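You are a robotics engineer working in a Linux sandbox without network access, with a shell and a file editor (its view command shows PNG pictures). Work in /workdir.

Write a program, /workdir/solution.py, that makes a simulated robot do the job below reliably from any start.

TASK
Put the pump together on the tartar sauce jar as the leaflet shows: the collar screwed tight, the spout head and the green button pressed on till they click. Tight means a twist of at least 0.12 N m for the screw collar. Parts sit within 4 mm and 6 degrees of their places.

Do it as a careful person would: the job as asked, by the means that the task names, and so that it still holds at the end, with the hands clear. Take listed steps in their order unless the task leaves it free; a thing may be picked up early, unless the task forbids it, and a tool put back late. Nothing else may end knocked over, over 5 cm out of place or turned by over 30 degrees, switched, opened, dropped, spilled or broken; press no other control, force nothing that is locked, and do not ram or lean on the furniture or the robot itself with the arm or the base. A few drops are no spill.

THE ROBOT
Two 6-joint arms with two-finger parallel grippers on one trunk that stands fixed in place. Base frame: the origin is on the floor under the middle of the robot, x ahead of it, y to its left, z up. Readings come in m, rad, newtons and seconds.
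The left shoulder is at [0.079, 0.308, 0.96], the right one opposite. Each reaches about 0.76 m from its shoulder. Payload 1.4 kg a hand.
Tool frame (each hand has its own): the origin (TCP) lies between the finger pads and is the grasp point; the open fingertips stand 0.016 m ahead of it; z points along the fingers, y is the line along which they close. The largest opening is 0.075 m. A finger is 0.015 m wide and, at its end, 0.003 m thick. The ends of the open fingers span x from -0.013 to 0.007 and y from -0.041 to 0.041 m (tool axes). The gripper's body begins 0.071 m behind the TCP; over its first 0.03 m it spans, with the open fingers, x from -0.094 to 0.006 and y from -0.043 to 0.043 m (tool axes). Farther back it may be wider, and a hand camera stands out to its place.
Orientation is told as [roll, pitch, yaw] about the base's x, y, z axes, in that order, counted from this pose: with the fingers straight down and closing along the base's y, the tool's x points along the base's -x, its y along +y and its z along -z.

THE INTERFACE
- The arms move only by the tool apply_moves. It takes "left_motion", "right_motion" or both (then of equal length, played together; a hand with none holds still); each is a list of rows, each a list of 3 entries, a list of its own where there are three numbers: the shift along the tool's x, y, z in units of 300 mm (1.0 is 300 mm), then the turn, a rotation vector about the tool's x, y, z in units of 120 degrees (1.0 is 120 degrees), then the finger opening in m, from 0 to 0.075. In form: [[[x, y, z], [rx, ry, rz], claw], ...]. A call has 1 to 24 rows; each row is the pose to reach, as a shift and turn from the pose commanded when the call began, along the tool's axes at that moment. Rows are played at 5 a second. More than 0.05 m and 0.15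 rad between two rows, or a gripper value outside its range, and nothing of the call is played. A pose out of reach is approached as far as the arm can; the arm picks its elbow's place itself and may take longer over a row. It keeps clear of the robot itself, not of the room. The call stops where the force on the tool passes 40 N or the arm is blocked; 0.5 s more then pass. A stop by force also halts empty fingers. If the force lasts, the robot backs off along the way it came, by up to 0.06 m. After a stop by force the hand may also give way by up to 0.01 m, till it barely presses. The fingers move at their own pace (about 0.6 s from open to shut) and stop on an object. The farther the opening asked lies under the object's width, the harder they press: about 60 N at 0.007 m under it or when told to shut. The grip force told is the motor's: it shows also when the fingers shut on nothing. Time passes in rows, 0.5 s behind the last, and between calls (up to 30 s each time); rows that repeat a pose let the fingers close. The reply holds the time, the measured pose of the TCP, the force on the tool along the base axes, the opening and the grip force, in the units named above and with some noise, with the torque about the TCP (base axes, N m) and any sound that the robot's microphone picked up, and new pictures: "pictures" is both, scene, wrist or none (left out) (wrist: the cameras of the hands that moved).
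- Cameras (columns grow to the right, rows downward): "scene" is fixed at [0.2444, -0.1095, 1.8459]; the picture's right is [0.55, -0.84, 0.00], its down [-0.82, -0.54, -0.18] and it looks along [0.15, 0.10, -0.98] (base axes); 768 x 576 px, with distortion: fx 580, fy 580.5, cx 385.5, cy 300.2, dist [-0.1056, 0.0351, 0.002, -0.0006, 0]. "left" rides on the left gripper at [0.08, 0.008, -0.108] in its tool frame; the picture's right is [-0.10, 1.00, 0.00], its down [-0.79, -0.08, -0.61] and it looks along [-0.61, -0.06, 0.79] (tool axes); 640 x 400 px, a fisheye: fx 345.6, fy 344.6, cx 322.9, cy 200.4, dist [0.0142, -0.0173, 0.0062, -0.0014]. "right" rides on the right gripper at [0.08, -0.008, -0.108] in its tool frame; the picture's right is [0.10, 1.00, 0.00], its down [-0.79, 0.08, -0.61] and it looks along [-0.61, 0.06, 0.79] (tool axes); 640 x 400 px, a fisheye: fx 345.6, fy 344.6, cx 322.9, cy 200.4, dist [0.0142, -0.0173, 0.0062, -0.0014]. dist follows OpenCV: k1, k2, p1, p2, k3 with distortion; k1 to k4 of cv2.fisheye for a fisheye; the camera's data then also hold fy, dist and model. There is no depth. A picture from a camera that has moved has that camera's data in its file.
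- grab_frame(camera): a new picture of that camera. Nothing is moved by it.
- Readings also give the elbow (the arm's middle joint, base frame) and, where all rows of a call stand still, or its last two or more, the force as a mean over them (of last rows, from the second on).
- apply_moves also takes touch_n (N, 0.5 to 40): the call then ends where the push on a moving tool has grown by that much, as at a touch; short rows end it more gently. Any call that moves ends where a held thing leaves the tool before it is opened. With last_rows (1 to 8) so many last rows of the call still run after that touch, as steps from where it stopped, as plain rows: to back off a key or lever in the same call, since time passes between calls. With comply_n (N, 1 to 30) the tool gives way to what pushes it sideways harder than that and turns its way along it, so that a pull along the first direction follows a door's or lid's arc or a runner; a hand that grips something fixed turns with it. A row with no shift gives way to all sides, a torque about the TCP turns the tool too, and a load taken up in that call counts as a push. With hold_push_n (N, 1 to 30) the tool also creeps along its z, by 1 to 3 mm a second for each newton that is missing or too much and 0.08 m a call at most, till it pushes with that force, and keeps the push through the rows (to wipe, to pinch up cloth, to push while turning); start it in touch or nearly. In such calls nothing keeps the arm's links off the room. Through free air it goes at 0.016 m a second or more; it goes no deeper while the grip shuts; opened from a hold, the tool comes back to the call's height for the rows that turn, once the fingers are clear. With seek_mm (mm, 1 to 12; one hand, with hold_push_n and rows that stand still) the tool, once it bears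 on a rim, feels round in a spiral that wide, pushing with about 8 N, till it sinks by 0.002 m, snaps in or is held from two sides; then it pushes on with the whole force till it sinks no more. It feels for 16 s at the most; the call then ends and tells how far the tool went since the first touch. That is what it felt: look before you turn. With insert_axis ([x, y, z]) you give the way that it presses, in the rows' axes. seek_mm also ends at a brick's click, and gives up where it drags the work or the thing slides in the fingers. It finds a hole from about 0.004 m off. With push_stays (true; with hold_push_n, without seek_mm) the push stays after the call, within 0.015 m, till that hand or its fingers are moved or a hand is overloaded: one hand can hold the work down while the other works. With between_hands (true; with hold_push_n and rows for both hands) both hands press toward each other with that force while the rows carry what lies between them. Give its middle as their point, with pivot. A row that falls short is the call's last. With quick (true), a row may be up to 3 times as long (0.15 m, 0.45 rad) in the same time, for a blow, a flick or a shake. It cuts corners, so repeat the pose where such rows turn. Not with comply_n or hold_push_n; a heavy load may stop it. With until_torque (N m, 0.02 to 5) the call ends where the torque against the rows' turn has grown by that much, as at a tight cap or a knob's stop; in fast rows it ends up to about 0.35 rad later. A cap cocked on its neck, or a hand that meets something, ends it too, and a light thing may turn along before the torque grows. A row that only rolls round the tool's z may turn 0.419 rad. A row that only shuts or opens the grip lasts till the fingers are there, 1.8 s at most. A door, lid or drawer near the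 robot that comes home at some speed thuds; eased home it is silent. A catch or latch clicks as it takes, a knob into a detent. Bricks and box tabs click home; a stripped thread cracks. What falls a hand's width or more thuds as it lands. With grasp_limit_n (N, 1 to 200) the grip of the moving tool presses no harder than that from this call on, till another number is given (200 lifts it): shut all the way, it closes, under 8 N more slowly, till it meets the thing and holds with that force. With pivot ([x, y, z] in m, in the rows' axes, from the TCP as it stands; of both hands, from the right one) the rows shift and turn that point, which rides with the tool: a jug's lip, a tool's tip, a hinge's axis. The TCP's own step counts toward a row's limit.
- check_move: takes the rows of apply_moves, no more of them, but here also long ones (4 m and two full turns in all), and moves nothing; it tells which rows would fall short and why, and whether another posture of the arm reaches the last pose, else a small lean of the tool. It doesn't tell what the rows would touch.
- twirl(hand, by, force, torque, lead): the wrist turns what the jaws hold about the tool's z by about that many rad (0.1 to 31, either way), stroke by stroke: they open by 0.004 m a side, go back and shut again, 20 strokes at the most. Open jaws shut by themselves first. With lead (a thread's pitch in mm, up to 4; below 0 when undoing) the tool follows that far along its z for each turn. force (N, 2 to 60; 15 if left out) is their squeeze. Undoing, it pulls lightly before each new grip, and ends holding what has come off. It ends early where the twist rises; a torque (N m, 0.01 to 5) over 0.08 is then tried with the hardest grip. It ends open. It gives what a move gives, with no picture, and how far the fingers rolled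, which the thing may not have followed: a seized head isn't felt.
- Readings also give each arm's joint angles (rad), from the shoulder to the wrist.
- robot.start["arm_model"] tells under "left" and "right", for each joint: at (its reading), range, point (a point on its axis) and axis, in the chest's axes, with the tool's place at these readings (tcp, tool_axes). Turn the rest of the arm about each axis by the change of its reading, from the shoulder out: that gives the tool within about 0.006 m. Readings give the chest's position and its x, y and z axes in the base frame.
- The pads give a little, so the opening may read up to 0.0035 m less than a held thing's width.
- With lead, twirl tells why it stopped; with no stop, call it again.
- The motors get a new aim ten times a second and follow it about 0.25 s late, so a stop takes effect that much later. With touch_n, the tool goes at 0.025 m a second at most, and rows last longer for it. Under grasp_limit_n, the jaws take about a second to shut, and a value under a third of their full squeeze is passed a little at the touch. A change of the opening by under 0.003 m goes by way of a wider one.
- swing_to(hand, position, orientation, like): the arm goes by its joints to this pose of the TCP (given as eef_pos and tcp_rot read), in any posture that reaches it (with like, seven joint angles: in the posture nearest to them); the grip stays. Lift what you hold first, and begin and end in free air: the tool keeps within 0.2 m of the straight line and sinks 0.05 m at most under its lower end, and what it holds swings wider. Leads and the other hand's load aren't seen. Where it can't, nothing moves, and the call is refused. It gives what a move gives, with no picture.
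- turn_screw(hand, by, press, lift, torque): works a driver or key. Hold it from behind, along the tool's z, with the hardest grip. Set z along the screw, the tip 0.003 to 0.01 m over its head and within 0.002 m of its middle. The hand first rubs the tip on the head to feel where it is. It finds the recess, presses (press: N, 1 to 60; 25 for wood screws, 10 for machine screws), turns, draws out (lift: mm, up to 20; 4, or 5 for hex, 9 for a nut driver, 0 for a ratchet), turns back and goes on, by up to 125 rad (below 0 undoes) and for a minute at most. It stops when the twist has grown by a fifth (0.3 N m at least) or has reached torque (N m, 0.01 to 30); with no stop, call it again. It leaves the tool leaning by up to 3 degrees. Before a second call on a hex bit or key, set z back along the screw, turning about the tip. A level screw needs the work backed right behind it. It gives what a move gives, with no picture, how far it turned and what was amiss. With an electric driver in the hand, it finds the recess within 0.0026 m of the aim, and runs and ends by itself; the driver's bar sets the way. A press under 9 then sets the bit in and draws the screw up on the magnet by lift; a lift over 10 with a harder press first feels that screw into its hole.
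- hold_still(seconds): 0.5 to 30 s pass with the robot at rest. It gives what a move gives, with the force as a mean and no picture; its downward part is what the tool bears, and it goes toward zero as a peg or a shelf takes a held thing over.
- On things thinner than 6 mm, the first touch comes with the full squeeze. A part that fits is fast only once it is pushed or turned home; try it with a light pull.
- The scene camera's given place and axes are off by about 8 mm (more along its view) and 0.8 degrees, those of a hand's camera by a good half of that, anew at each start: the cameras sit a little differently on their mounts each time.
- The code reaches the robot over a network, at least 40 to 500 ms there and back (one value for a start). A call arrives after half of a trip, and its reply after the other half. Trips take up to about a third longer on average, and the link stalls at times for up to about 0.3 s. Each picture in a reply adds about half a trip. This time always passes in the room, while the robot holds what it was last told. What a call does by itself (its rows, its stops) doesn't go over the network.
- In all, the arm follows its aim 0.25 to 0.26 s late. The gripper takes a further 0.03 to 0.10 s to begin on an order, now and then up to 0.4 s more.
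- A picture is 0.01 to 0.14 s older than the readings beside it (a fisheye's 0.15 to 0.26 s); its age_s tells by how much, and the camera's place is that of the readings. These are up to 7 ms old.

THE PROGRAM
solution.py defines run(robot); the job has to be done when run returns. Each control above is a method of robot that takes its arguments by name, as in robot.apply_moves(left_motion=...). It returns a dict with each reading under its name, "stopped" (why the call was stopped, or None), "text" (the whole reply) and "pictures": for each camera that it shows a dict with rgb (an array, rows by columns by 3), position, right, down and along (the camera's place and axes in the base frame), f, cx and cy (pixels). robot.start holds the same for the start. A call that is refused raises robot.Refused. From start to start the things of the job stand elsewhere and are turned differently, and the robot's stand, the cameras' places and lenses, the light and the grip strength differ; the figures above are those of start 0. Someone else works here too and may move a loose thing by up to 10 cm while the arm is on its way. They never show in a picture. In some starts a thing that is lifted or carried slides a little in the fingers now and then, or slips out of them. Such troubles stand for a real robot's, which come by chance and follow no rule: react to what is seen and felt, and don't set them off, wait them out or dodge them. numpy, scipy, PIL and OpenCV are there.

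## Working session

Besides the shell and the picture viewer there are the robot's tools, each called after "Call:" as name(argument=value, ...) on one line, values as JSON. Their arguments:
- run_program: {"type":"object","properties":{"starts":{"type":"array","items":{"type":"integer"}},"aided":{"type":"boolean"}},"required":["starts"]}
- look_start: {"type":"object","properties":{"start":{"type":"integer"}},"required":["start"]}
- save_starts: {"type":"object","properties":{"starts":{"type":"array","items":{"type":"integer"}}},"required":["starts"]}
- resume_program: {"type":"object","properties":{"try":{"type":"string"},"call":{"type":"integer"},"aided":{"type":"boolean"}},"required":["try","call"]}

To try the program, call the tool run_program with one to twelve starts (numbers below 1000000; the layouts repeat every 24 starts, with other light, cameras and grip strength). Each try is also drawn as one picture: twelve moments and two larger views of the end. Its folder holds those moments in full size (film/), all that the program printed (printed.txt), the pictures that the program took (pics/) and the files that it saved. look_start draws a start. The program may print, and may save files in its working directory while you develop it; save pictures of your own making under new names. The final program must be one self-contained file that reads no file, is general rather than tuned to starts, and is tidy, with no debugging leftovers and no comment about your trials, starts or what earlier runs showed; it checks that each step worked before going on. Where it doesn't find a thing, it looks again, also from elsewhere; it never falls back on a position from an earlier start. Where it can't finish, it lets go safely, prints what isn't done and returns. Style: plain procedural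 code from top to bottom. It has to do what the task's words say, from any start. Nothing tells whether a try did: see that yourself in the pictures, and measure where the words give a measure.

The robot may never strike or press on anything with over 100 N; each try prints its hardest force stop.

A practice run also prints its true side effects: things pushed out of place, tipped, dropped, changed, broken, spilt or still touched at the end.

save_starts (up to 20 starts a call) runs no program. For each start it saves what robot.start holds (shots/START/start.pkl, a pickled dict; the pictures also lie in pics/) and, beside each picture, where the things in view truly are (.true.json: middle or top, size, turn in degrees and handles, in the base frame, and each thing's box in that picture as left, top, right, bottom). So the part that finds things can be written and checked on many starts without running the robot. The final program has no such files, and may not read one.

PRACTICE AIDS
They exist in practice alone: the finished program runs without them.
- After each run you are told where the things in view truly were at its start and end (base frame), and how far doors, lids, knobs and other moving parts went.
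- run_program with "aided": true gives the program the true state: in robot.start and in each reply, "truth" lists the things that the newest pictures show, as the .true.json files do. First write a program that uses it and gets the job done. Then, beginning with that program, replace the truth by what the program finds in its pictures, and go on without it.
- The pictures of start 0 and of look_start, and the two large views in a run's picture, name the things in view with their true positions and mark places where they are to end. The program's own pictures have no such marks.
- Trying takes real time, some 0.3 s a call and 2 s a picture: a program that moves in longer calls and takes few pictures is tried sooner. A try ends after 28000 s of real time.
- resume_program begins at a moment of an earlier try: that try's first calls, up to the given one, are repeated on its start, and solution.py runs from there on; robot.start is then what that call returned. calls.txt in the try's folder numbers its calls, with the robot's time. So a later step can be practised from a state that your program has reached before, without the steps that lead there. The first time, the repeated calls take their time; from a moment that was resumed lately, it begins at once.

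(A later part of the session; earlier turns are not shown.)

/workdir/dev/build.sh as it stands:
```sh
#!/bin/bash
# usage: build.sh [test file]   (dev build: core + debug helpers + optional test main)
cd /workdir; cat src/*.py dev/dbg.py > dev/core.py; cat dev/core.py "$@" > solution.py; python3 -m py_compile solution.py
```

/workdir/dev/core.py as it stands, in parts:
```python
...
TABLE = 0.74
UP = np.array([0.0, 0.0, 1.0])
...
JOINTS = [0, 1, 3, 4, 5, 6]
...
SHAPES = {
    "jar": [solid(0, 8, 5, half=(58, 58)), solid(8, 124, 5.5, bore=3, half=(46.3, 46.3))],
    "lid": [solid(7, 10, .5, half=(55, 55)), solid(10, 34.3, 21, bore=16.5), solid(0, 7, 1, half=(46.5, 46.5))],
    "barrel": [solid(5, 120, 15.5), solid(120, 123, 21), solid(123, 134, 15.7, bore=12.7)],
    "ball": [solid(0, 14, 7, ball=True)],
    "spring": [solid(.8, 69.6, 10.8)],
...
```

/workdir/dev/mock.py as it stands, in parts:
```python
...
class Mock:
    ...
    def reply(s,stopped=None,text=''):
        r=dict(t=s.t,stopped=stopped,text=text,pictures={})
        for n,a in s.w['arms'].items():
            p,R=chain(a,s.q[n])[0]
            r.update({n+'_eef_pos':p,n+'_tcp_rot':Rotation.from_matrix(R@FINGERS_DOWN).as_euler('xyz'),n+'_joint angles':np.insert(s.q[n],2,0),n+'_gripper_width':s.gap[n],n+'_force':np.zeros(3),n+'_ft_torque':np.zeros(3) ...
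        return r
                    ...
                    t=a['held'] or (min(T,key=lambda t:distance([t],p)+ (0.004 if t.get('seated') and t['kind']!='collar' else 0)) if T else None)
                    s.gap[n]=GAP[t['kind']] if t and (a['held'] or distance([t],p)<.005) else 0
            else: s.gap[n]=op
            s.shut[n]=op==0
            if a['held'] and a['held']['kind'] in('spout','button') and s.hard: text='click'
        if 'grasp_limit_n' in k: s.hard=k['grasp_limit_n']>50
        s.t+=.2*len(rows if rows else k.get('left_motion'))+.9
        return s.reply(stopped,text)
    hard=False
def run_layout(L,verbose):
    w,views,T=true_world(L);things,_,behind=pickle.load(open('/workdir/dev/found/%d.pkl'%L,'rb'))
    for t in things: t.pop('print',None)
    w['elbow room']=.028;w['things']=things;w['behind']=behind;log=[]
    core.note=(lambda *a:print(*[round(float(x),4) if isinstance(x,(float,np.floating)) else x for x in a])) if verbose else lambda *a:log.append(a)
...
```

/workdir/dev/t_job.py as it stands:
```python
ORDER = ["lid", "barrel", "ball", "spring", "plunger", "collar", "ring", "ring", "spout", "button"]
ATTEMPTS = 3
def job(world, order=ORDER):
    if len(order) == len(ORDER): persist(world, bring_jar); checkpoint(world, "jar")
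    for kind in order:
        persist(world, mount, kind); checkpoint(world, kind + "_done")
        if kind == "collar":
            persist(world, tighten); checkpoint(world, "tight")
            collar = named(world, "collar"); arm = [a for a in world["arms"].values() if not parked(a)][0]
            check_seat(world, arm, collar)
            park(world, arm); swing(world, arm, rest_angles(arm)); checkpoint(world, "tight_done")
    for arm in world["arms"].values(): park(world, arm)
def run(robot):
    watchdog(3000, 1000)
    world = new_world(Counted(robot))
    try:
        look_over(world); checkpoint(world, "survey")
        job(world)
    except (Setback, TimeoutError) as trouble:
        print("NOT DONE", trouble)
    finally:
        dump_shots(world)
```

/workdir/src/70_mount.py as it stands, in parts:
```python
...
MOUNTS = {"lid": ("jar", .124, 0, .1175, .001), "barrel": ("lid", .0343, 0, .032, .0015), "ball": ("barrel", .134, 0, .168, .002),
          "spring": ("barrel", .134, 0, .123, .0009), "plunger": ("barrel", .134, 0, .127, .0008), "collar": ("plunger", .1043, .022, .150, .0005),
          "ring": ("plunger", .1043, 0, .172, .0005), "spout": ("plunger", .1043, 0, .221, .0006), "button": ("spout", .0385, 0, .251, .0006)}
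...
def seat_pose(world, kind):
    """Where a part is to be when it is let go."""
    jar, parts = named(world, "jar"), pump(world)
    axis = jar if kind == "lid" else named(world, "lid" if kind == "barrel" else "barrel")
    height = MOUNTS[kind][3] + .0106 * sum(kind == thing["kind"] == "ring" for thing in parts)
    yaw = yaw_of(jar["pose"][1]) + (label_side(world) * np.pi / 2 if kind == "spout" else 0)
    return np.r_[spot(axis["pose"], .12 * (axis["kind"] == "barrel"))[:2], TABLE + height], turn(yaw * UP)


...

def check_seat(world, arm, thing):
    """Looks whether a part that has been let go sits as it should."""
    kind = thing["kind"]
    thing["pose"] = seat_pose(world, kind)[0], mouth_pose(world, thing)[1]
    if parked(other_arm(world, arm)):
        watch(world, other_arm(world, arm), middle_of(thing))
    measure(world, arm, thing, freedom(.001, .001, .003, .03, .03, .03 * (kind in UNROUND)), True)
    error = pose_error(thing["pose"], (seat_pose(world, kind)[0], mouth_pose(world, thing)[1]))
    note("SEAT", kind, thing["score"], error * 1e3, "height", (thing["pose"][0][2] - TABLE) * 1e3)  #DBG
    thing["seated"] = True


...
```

```bash
cd /workdir; python3 - <<'E'
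s = open("dev/mock.py").read()
s = s.replace("    hard=False\n", """    hard=False
    def swing_to(s,hand,like,**k):
        s.aim[hand]=np.array(like)[JOINTS];s.q[hand]=s.aim[hand].copy();s.n+=1;s.t+=2
        return s.reply()
""")
open("dev/mock.py", "w").write(s)
E
(timeout 500 python3 dev/mock.py 4 5 > /tmp/m1.txt 2>&1 & timeout 500 python3 dev/mock.py 10 0 > /tmp/m2.txt 2>&1; wait); cat /tmp/m1.txt /tmp/m2.txt; dev/build.sh dev/t_job.py
```

```text
Setback: there is no way to take the ring to its place.
Setback: there is no way to take the ring to its place.
Setback: there is no way to take the ring to its place.
L 4 FAIL it went wrong each time sim 343 calls 135 pics 47 cpu 30
    goal [([0.42, 0.13], 0.4, 0.56)] drags [] clear []
     lid:l1.4 barrel:l0.3 ball:l0.7 spring:l0.9 plunger:l2.0 collar:r2.6 ring:linf ring:linf ring:linf
Setback: there is no way to take the ring to its place.
Setback: there is no way to take the ring to its place.
Setback: there is no way to take the ring to its place.
L 5 FAIL it went wrong each time sim 349 calls 137 pics 49 cpu 32
    goal [([0.44, 0.07], 0.45, 0.53)] drags [] clear []
     lid:l1.1 barrel:l0.6 ball:l0.9 spring:l1.6 plunger:r1.8 collar:r3.2 ring:linf ring:linf ring:linf
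Setback: there is no way to take the ring to its place.
Setback: there is no way to take the ring to its place.
Setback: there is no way to take the ring to its place.
L 10 FAIL it went wrong each time sim 376 calls 144 pics 47 cpu 35
    goal [([0.44, 0.1], 0.43, 0.55)] drags [] clear []
     lid:l1.6 barrel:l0.4 ball:l1.4 spring:l0.9 plunger:l1.9 collar:r2.3 ring:linf ring:linf ring:linf
Setback: there is no way to take the ring to its place.
Setback: there is no way to take the ring to its place.
Setback: there is no way to take the ring to its place.
L 0 FAIL it went wrong each time sim 393 calls 150 pics 47 cpu 37
    goal [([0.36, -0.09], 0.37, 0.5)] drags [] clear [('barrel', 3.7)]
     lid:l1.3 barrel:r0.4 ball:r0.7 spring:l2.0 plunger:r1.1 collar:r1.2 ring:linf ring:linf ring:linf
```

```bash
cd /workdir; python3 - <<'E'
def sub(path, old, new):
    s = open(path).read(); assert s.count(old) == 1, (path, old, s.count(old)); open(path, "w").write(s.replace(old, new))
sub("src/70_mount.py", '''    height = MOUNTS[kind][3] + .0106 * sum(kind == thing["kind"] == "ring" for thing in parts)
''', '''    tops = [thing["pose"][0][2] + SHAPES[thing["kind"]][0]["high"] - TABLE for thing in parts if kind == "ring" and thing["kind"] in ("collar", "ring")]
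    height = max(tops) - .0005 if tops else MOUNTS[kind][3]
''')
sub("src/70_mount.py", "def check_seat(world, arm, thing):", "def check_seat(world, arm, thing, sunk=0.0):")
sub("src/70_mount.py", '''    thing["pose"] = seat_pose(world, kind)[0], mouth_pose''', '''    thing["pose"] = seat_pose(world, kind)[0] - UP * sunk, mouth_pose''')
sub("dev/t_job.py", "check_seat(world, arm, collar)", "check_seat(world, arm, collar, .007)")
E
dev/build.sh dev/t_job.py; (timeout 500 python3 dev/mock.py 4 5 > /tmp/m1.txt 2>&1 & timeout 500 python3 dev/mock.py 10 0 > /tmp/m2.txt 2>&1; wait); cat /tmp/m1.txt /tmp/m2.txt
```

```text
L 4 OK sim 548 calls 207 pics 79 cpu 24
    goal [([0.42, 0.13], 0.4, 0.56)] drags [] clear []
     lid:l1.4 barrel:l0.3 ball:l0.7 spring:l0.9 plunger:l2.0 collar:r2.6 ring:r2.2 ring:r2.2 spout:r2.8 button:l0.7
L 5 OK sim 565 calls 214 pics 81 cpu 23
    goal [([0.44, 0.07], 0.45, 0.53)] drags [] clear []
     lid:l1.1 barrel:l0.6 ball:l0.9 spring:l1.6 plunger:r1.8 collar:r3.2 ring:l1.8 ring:r6.0 spout:r2.8 button:r2.2
L 10 OK sim 597 calls 223 pics 79 cpu 27
    goal [([0.44, 0.1], 0.43, 0.55)] drags [] clear []
     lid:l1.6 barrel:l0.4 ball:l1.4 spring:l0.9 plunger:l1.9 collar:r2.3 ring:l1.5 ring:l1.2 spout:l3.3 button:r1.7
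L 0 OK sim 600 calls 224 pics 79 cpu 40
    goal [([0.36, -0.09], 0.37, 0.5)] drags [] clear [('barrel', 3.7)]
     lid:l1.3 barrel:r0.4 ball:r0.7 spring:l2.0 plunger:r1.1 collar:r1.2 ring:r1.7 ring:r1.2 spout:r1.4 button:r1.3
```

Call:
run_program(starts=[4,5,10,38], aided=true)

```text
start 4: the program ran to its end; ended at 397 s after 190 calls; force stops 0; side effects: pump barrel is still touched; picture: runs/019_start4/film.png
truly, at the start (base frame, m): steel sauce jar middle [0.427, 0.124, 0.802], turned 19.0 degrees; square jar lid middle [0.625, 0.344, 0.765], turned -12.0 degrees; pump barrel middle [0.481, 0.361, 0.815], turned 126.0 degrees; valve ball middle [0.355, 0.31, 0.747], turned 106.0 degrees; pump spring middle [0.499, 0.432, 0.783], turned -157.0 degrees; pump plunger middle [0.575, -0.06, 0.801], turned -90.0 degrees; portion ring middle [0.559, -0.166, 0.753], turned 164.0 degrees; portion ring middle [0.47, -0.201, 0.753], turned -84.0 degrees; screw collar middle [0.593, -0.246, 0.761], turned 105.0 degrees; spout head middle [0.326, -0.162, 0.758], turned 72.0 degrees; push button middle [0.475, -0.043, 0.756], turned -19.0 degrees; grey pump board middle [0.513, 0.351, 0.755], turned -91.0 degrees; grey spout board middle [0.495, -0.125, 0.75], turned -90.0 degrees
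truly, at the end (base frame, m): steel sauce jar middle [0.427, 0.124, 0.802], turned 19.0 degrees; square jar lid middle [0.425, 0.124, 0.875], turned -71.0 degrees; pump barrel middle [0.424, 0.124, 0.946], turned 81.0 degrees; valve ball middle [0.355, 0.31, 0.747], turned 106.0 degrees; pump spring middle [0.499, 0.432, 0.783], turned -157.0 degrees; pump plunger middle [0.575, -0.06, 0.801], turned -90.0 degrees; portion ring middle [0.559, -0.166, 0.753], turned 164.0 degrees; screw collar middle [0.593, -0.246, 0.761], turned 105.0 degrees; spout head middle [0.326, -0.162, 0.758], turned 72.0 degrees; push button middle [0.475, -0.043, 0.756], turned -19.0 degrees; grey spout board middle [0.495, -0.125, 0.75], turned -90.0 degrees; grey pump board middle [0.513, 0.351, 0.755], turned -91.0 degrees
Setback: the barrel doesn't slide down.
Setback: the barrel doesn't slide down.
Setback: the barrel doesn't slide down.
NOT DONE it went wrong each time

start 5: the program ran to its end; ended at 250 s after 117 calls; force stops 0; side effects: none; picture: runs/019_start5/film.png
truly, at the start (base frame, m): steel sauce jar middle [0.442, 0.081, 0.802], turned -79.0 degrees; square jar lid middle [0.565, 0.32, 0.765], turned -87.0 degrees; pump barrel middle [0.347, 0.409, 0.807], turned -162.0 degrees; valve ball middle [0.51, 0.434, 0.755], turned 131.0 degrees; pump spring middle [0.619, 0.13, 0.775], turned -9.0 degrees; pump plunger middle [0.575, -0.06, 0.801], turned -90.0 degrees; portion ring middle [0.634, -0.024, 0.752], turned -34.0 degrees; portion ring middle [0.335, 0.052, 0.745], turned -71.0 degrees; screw collar middle [0.644, -0.088, 0.761], turned 75.0 degrees; spout head middle [0.49, -0.141, 0.766], turned -90.0 degrees; push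 button middle [0.441, -0.242, 0.754], turned -145.0 degrees; grey pump board middle [0.545, 0.359, 0.755], turned -97.0 degrees; grey spout board middle [0.495, -0.125, 0.75], turned -90.0 degrees
truly, at the end (base frame, m): steel sauce jar middle [0.442, 0.081, 0.802], turned -79.0 degrees; square jar lid middle [0.44, 0.081, 0.875], turned -79.0 degrees; pump barrel middle [0.439, 0.081, 0.842], turned 131.0 degrees; valve ball middle [0.51, 0.434, 0.755], turned 131.0 degrees; pump spring middle [0.619, 0.13, 0.775], turned -9.0 degrees; pump plunger middle [0.575, -0.06, 0.801], turned -90.0 degrees; portion ring middle [0.634, -0.024, 0.752], turned -34.0 degrees; portion ring middle [0.335, 0.052, 0.745], turned -71.0 degrees; screw collar middle [0.644, -0.088, 0.761], turned 75.0 degrees; spout head middle [0.49, -0.141, 0.766], turned -90.0 degrees; push button middle [0.441, -0.242, 0.754], turned -145.0 degrees; grey spout board middle [0.495, -0.125, 0.75], turned -90.0 degrees; grey pump board middle [0.545, 0.359, 0.755], turned -97.0 degrees
Setback: the barrel doesn't slide down.
Setback: there is no way to take the ball to its place.
Setback: there is no way to take the ball to its place.
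Setback: there is no way to take the ball to its place.
NOT DONE it went wrong each time

start 10: the program ran to its end; ended at 424 s after 203 calls; force stops 0; side effects: pump barrel is still touched; picture: runs/019_start10/film.png
truly, at the start (base frame, m): steel sauce jar middle [0.447, 0.092, 0.802], turned -84.0 degrees; square jar lid middle [0.609, 0.212, 0.763], turned -63.0 degrees; pump barrel middle [0.321, 0.463, 0.807], turned -127.0 degrees; valve ball middle [0.34, 0.092, 0.747], turned -120.0 degrees; pump spring middle [0.373, -0.02, 0.775], turned -96.0 degrees; pump plunger middle [0.521, -0.113, 0.801], turned -88.0 degrees; portion ring middle [0.279, 0.059, 0.745], turned -162.0 degrees; portion ring middle [0.299, -0.029, 0.745], turned -112.0 degrees; screw collar middle [0.407, -0.309, 0.76], turned -74.0 degrees; spout head middle [0.325, -0.189, 0.762], turned -142.0 degrees; push button middle [0.451, -0.026, 0.748], turned 90.0 degrees; grey pump board middle [0.445, 0.285, 0.755], turned -90.0 degrees; grey spout board middle [0.444, -0.181, 0.75], turned -88.0 degrees
truly, at the end (base frame, m): steel sauce jar middle [0.447, 0.092, 0.802], turned -84.0 degrees; square jar lid middle [0.446, 0.092, 0.875], turned -84.0 degrees; pump barrel middle [0.446, 0.093, 0.844], turned 141.0 degrees; valve ball middle [0.34, 0.092, 0.747], turned -120.0 degrees; pump spring middle [0.373, -0.02, 0.775], turned -96.0 degrees; pump plunger middle [0.521, -0.113, 0.801], turned -88.0 degrees; portion ring middle [0.279, 0.059, 0.745], turned -162.0 degrees; portion ring middle [0.299, -0.029, 0.745], turned -112.0 degrees; screw collar middle [0.407, -0.309, 0.76], turned -74.0 degrees; spout head middle [0.325, -0.189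, 0.762], turned -142.0 degrees; push button middle [0.451, -0.026, 0.748], turned 90.0 degrees; grey pump board middle [0.445, 0.285, 0.755], turned -90.0 degrees; grey spout board middle [0.444, -0.181, 0.75], turned -88.0 degrees; sauce pump leaflet middle [0.799, 0.049, 0.873], turned -89.0 degrees
Setback: the barrel doesn't slide down.
Setback: the barrel doesn't slide down.
Setback: the barrel doesn't slide down.
NOT DONE it went wrong each time

start 38: the program ran to its end; ended at 949 s after 420 calls; force stops 0; side effects: pump head is still touched; picture: runs/019_start38/film.png
truly, at the start (base frame, m): steel sauce jar middle [0.458, -0.101, 0.802], turned 34.0 degrees; square jar lid middle [0.488, 0.143, 0.765], turned 7.0 degrees; pump barrel middle [0.301, 0.158, 0.815], turned 170.0 degrees; valve ball middle [0.615, -0.113, 0.747], turned 131.0 degrees; pump spring middle [0.307, 0.086, 0.783], turned 110.0 degrees; pump plunger middle [0.525, -0.26, 0.8], turned -90.0 degrees; portion ring middle [0.485, -0.429, 0.753], turned -166.0 degrees; portion ring middle [0.476, -0.365, 0.753], turned -136.0 degrees; screw collar middle [0.377, -0.385, 0.763], turned -45.0 degrees; spout head middle [0.377, -0.483, 0.758], turned -150.0 degrees; push button middle [0.453, -0.234, 0.756], turned 37.0 degrees; grey spout board middle [0.445, -0.325, 0.75], turned -90.0 degrees; grey pump board middle [0.43, 0.164, 0.755], turned -93.0 degrees
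truly, at the end (base frame, m): steel sauce jar middle [0.363, -0.088, 0.802], turned 33.0 degrees; square jar lid middle [0.363, -0.088, 0.875], turned -59.0 degrees; pump plunger middle [0.363, -0.089, 0.917], turned -48.0 degrees; portion ring middle [0.362, -0.088, 0.931], turned -16.0 degrees; portion ring middle [0.362, -0.088, 0.92], turned 7.0 degrees; screw collar middle [0.363, -0.088, 0.899], turned 91.0 degrees; spout head middle [0.377, -0.483, 0.758], turned -149.0 degrees; push button middle [0.453, -0.234, 0.756], turned 37.0 degrees; grey spout board middle [0.445, -0.325, 0.75], turned -90.0 degrees
Setback: the barrel doesn't slide down.
NOT DONE too many calls
```

```bash
cd /workdir; ls; ls src dev; wc -l src/*; ls runs/019_start38 | head -50
```

```text
__pycache__
dev
pics
runs
shots
solution.py
src
start0
dev:
b1.py
b2.py
b3.py
b4.py
build.sh
cam.py
col.py
core.py
data.py
dbg.py
dims.py
explore1.py
explore2.py
explore3.py
f1.py
f2.py
fine.py
fingers.py
fingers2.py
fitcal.py
found
g1.py
g2.py
guard.pkl
k1.py
kin.py
lag.py
lay.py
ld.py
leaf.py
mkworld.py
mock.py
nud.py
ov.py
sfm.py
sheet.py
shots.py
t1.py
t2.py
t3.py
t_e1.py
t_e2.py
t_e3.py
t_e4.py
t_e5.py
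t_j.py
t_job.py
t_m1.py
t_plan.py
t_survey.py
tau.py

src:
10_base.py
20_arm.py
25_shapes.py
30_cam.py
35_fit.py
40_move.py
45_find.py
50_plan.py
55_search.py
60_act.py
65_jar.py
70_mount.py
80_run.py
   100 src/10_base.py
   247 src/20_arm.py
   127 src/25_shapes.py
   287 src/30_cam.py
   116 src/35_fit.py
   235 src/40_move.py
   246 src/45_find.py
   118 src/50_plan.py
    60 src/55_search.py
   126 src/60_act.py
   102 src/65_jar.py
   238 src/70_mount.py
    43 src/80_run.py
  2045 total
calls.txt
cp111_barrel_taken.pkl
cp118_barrel_entered.pkl
cp12_jar.pkl
cp12_survey.pkl
cp130_barrel_done.pkl
cp138_ball_taken.pkl
cp144_ball_entered.pkl
cp148_ball_done.pkl
cp159_spring_taken.pkl
cp19_lid_taken.pkl
cp203_spring_entered.pkl
cp209_spring_done.pkl
cp216_plunger_taken.pkl
cp227_plunger_entered.pkl
cp234_plunger_done.pkl
cp241_collar_taken.pkl
cp275_collar_entered.pkl
cp282_collar_done.pkl
cp340_tight.pkl
cp344_tight_done.pkl
cp352_ring_taken.pkl
cp368_ring_entered.pkl
cp376_ring_done.pkl
cp386_ring_taken.pkl
cp406_ring_entered.pkl
cp40_lid_entered.pkl
cp413_ring_done.pkl
cp44_lid_done.pkl
cp53_barrel_taken.pkl
cp67_barrel_entered.pkl
film
film.png
notes.txt
pics
printed.txt
shots.pkl
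solution.py
texts.txt
```

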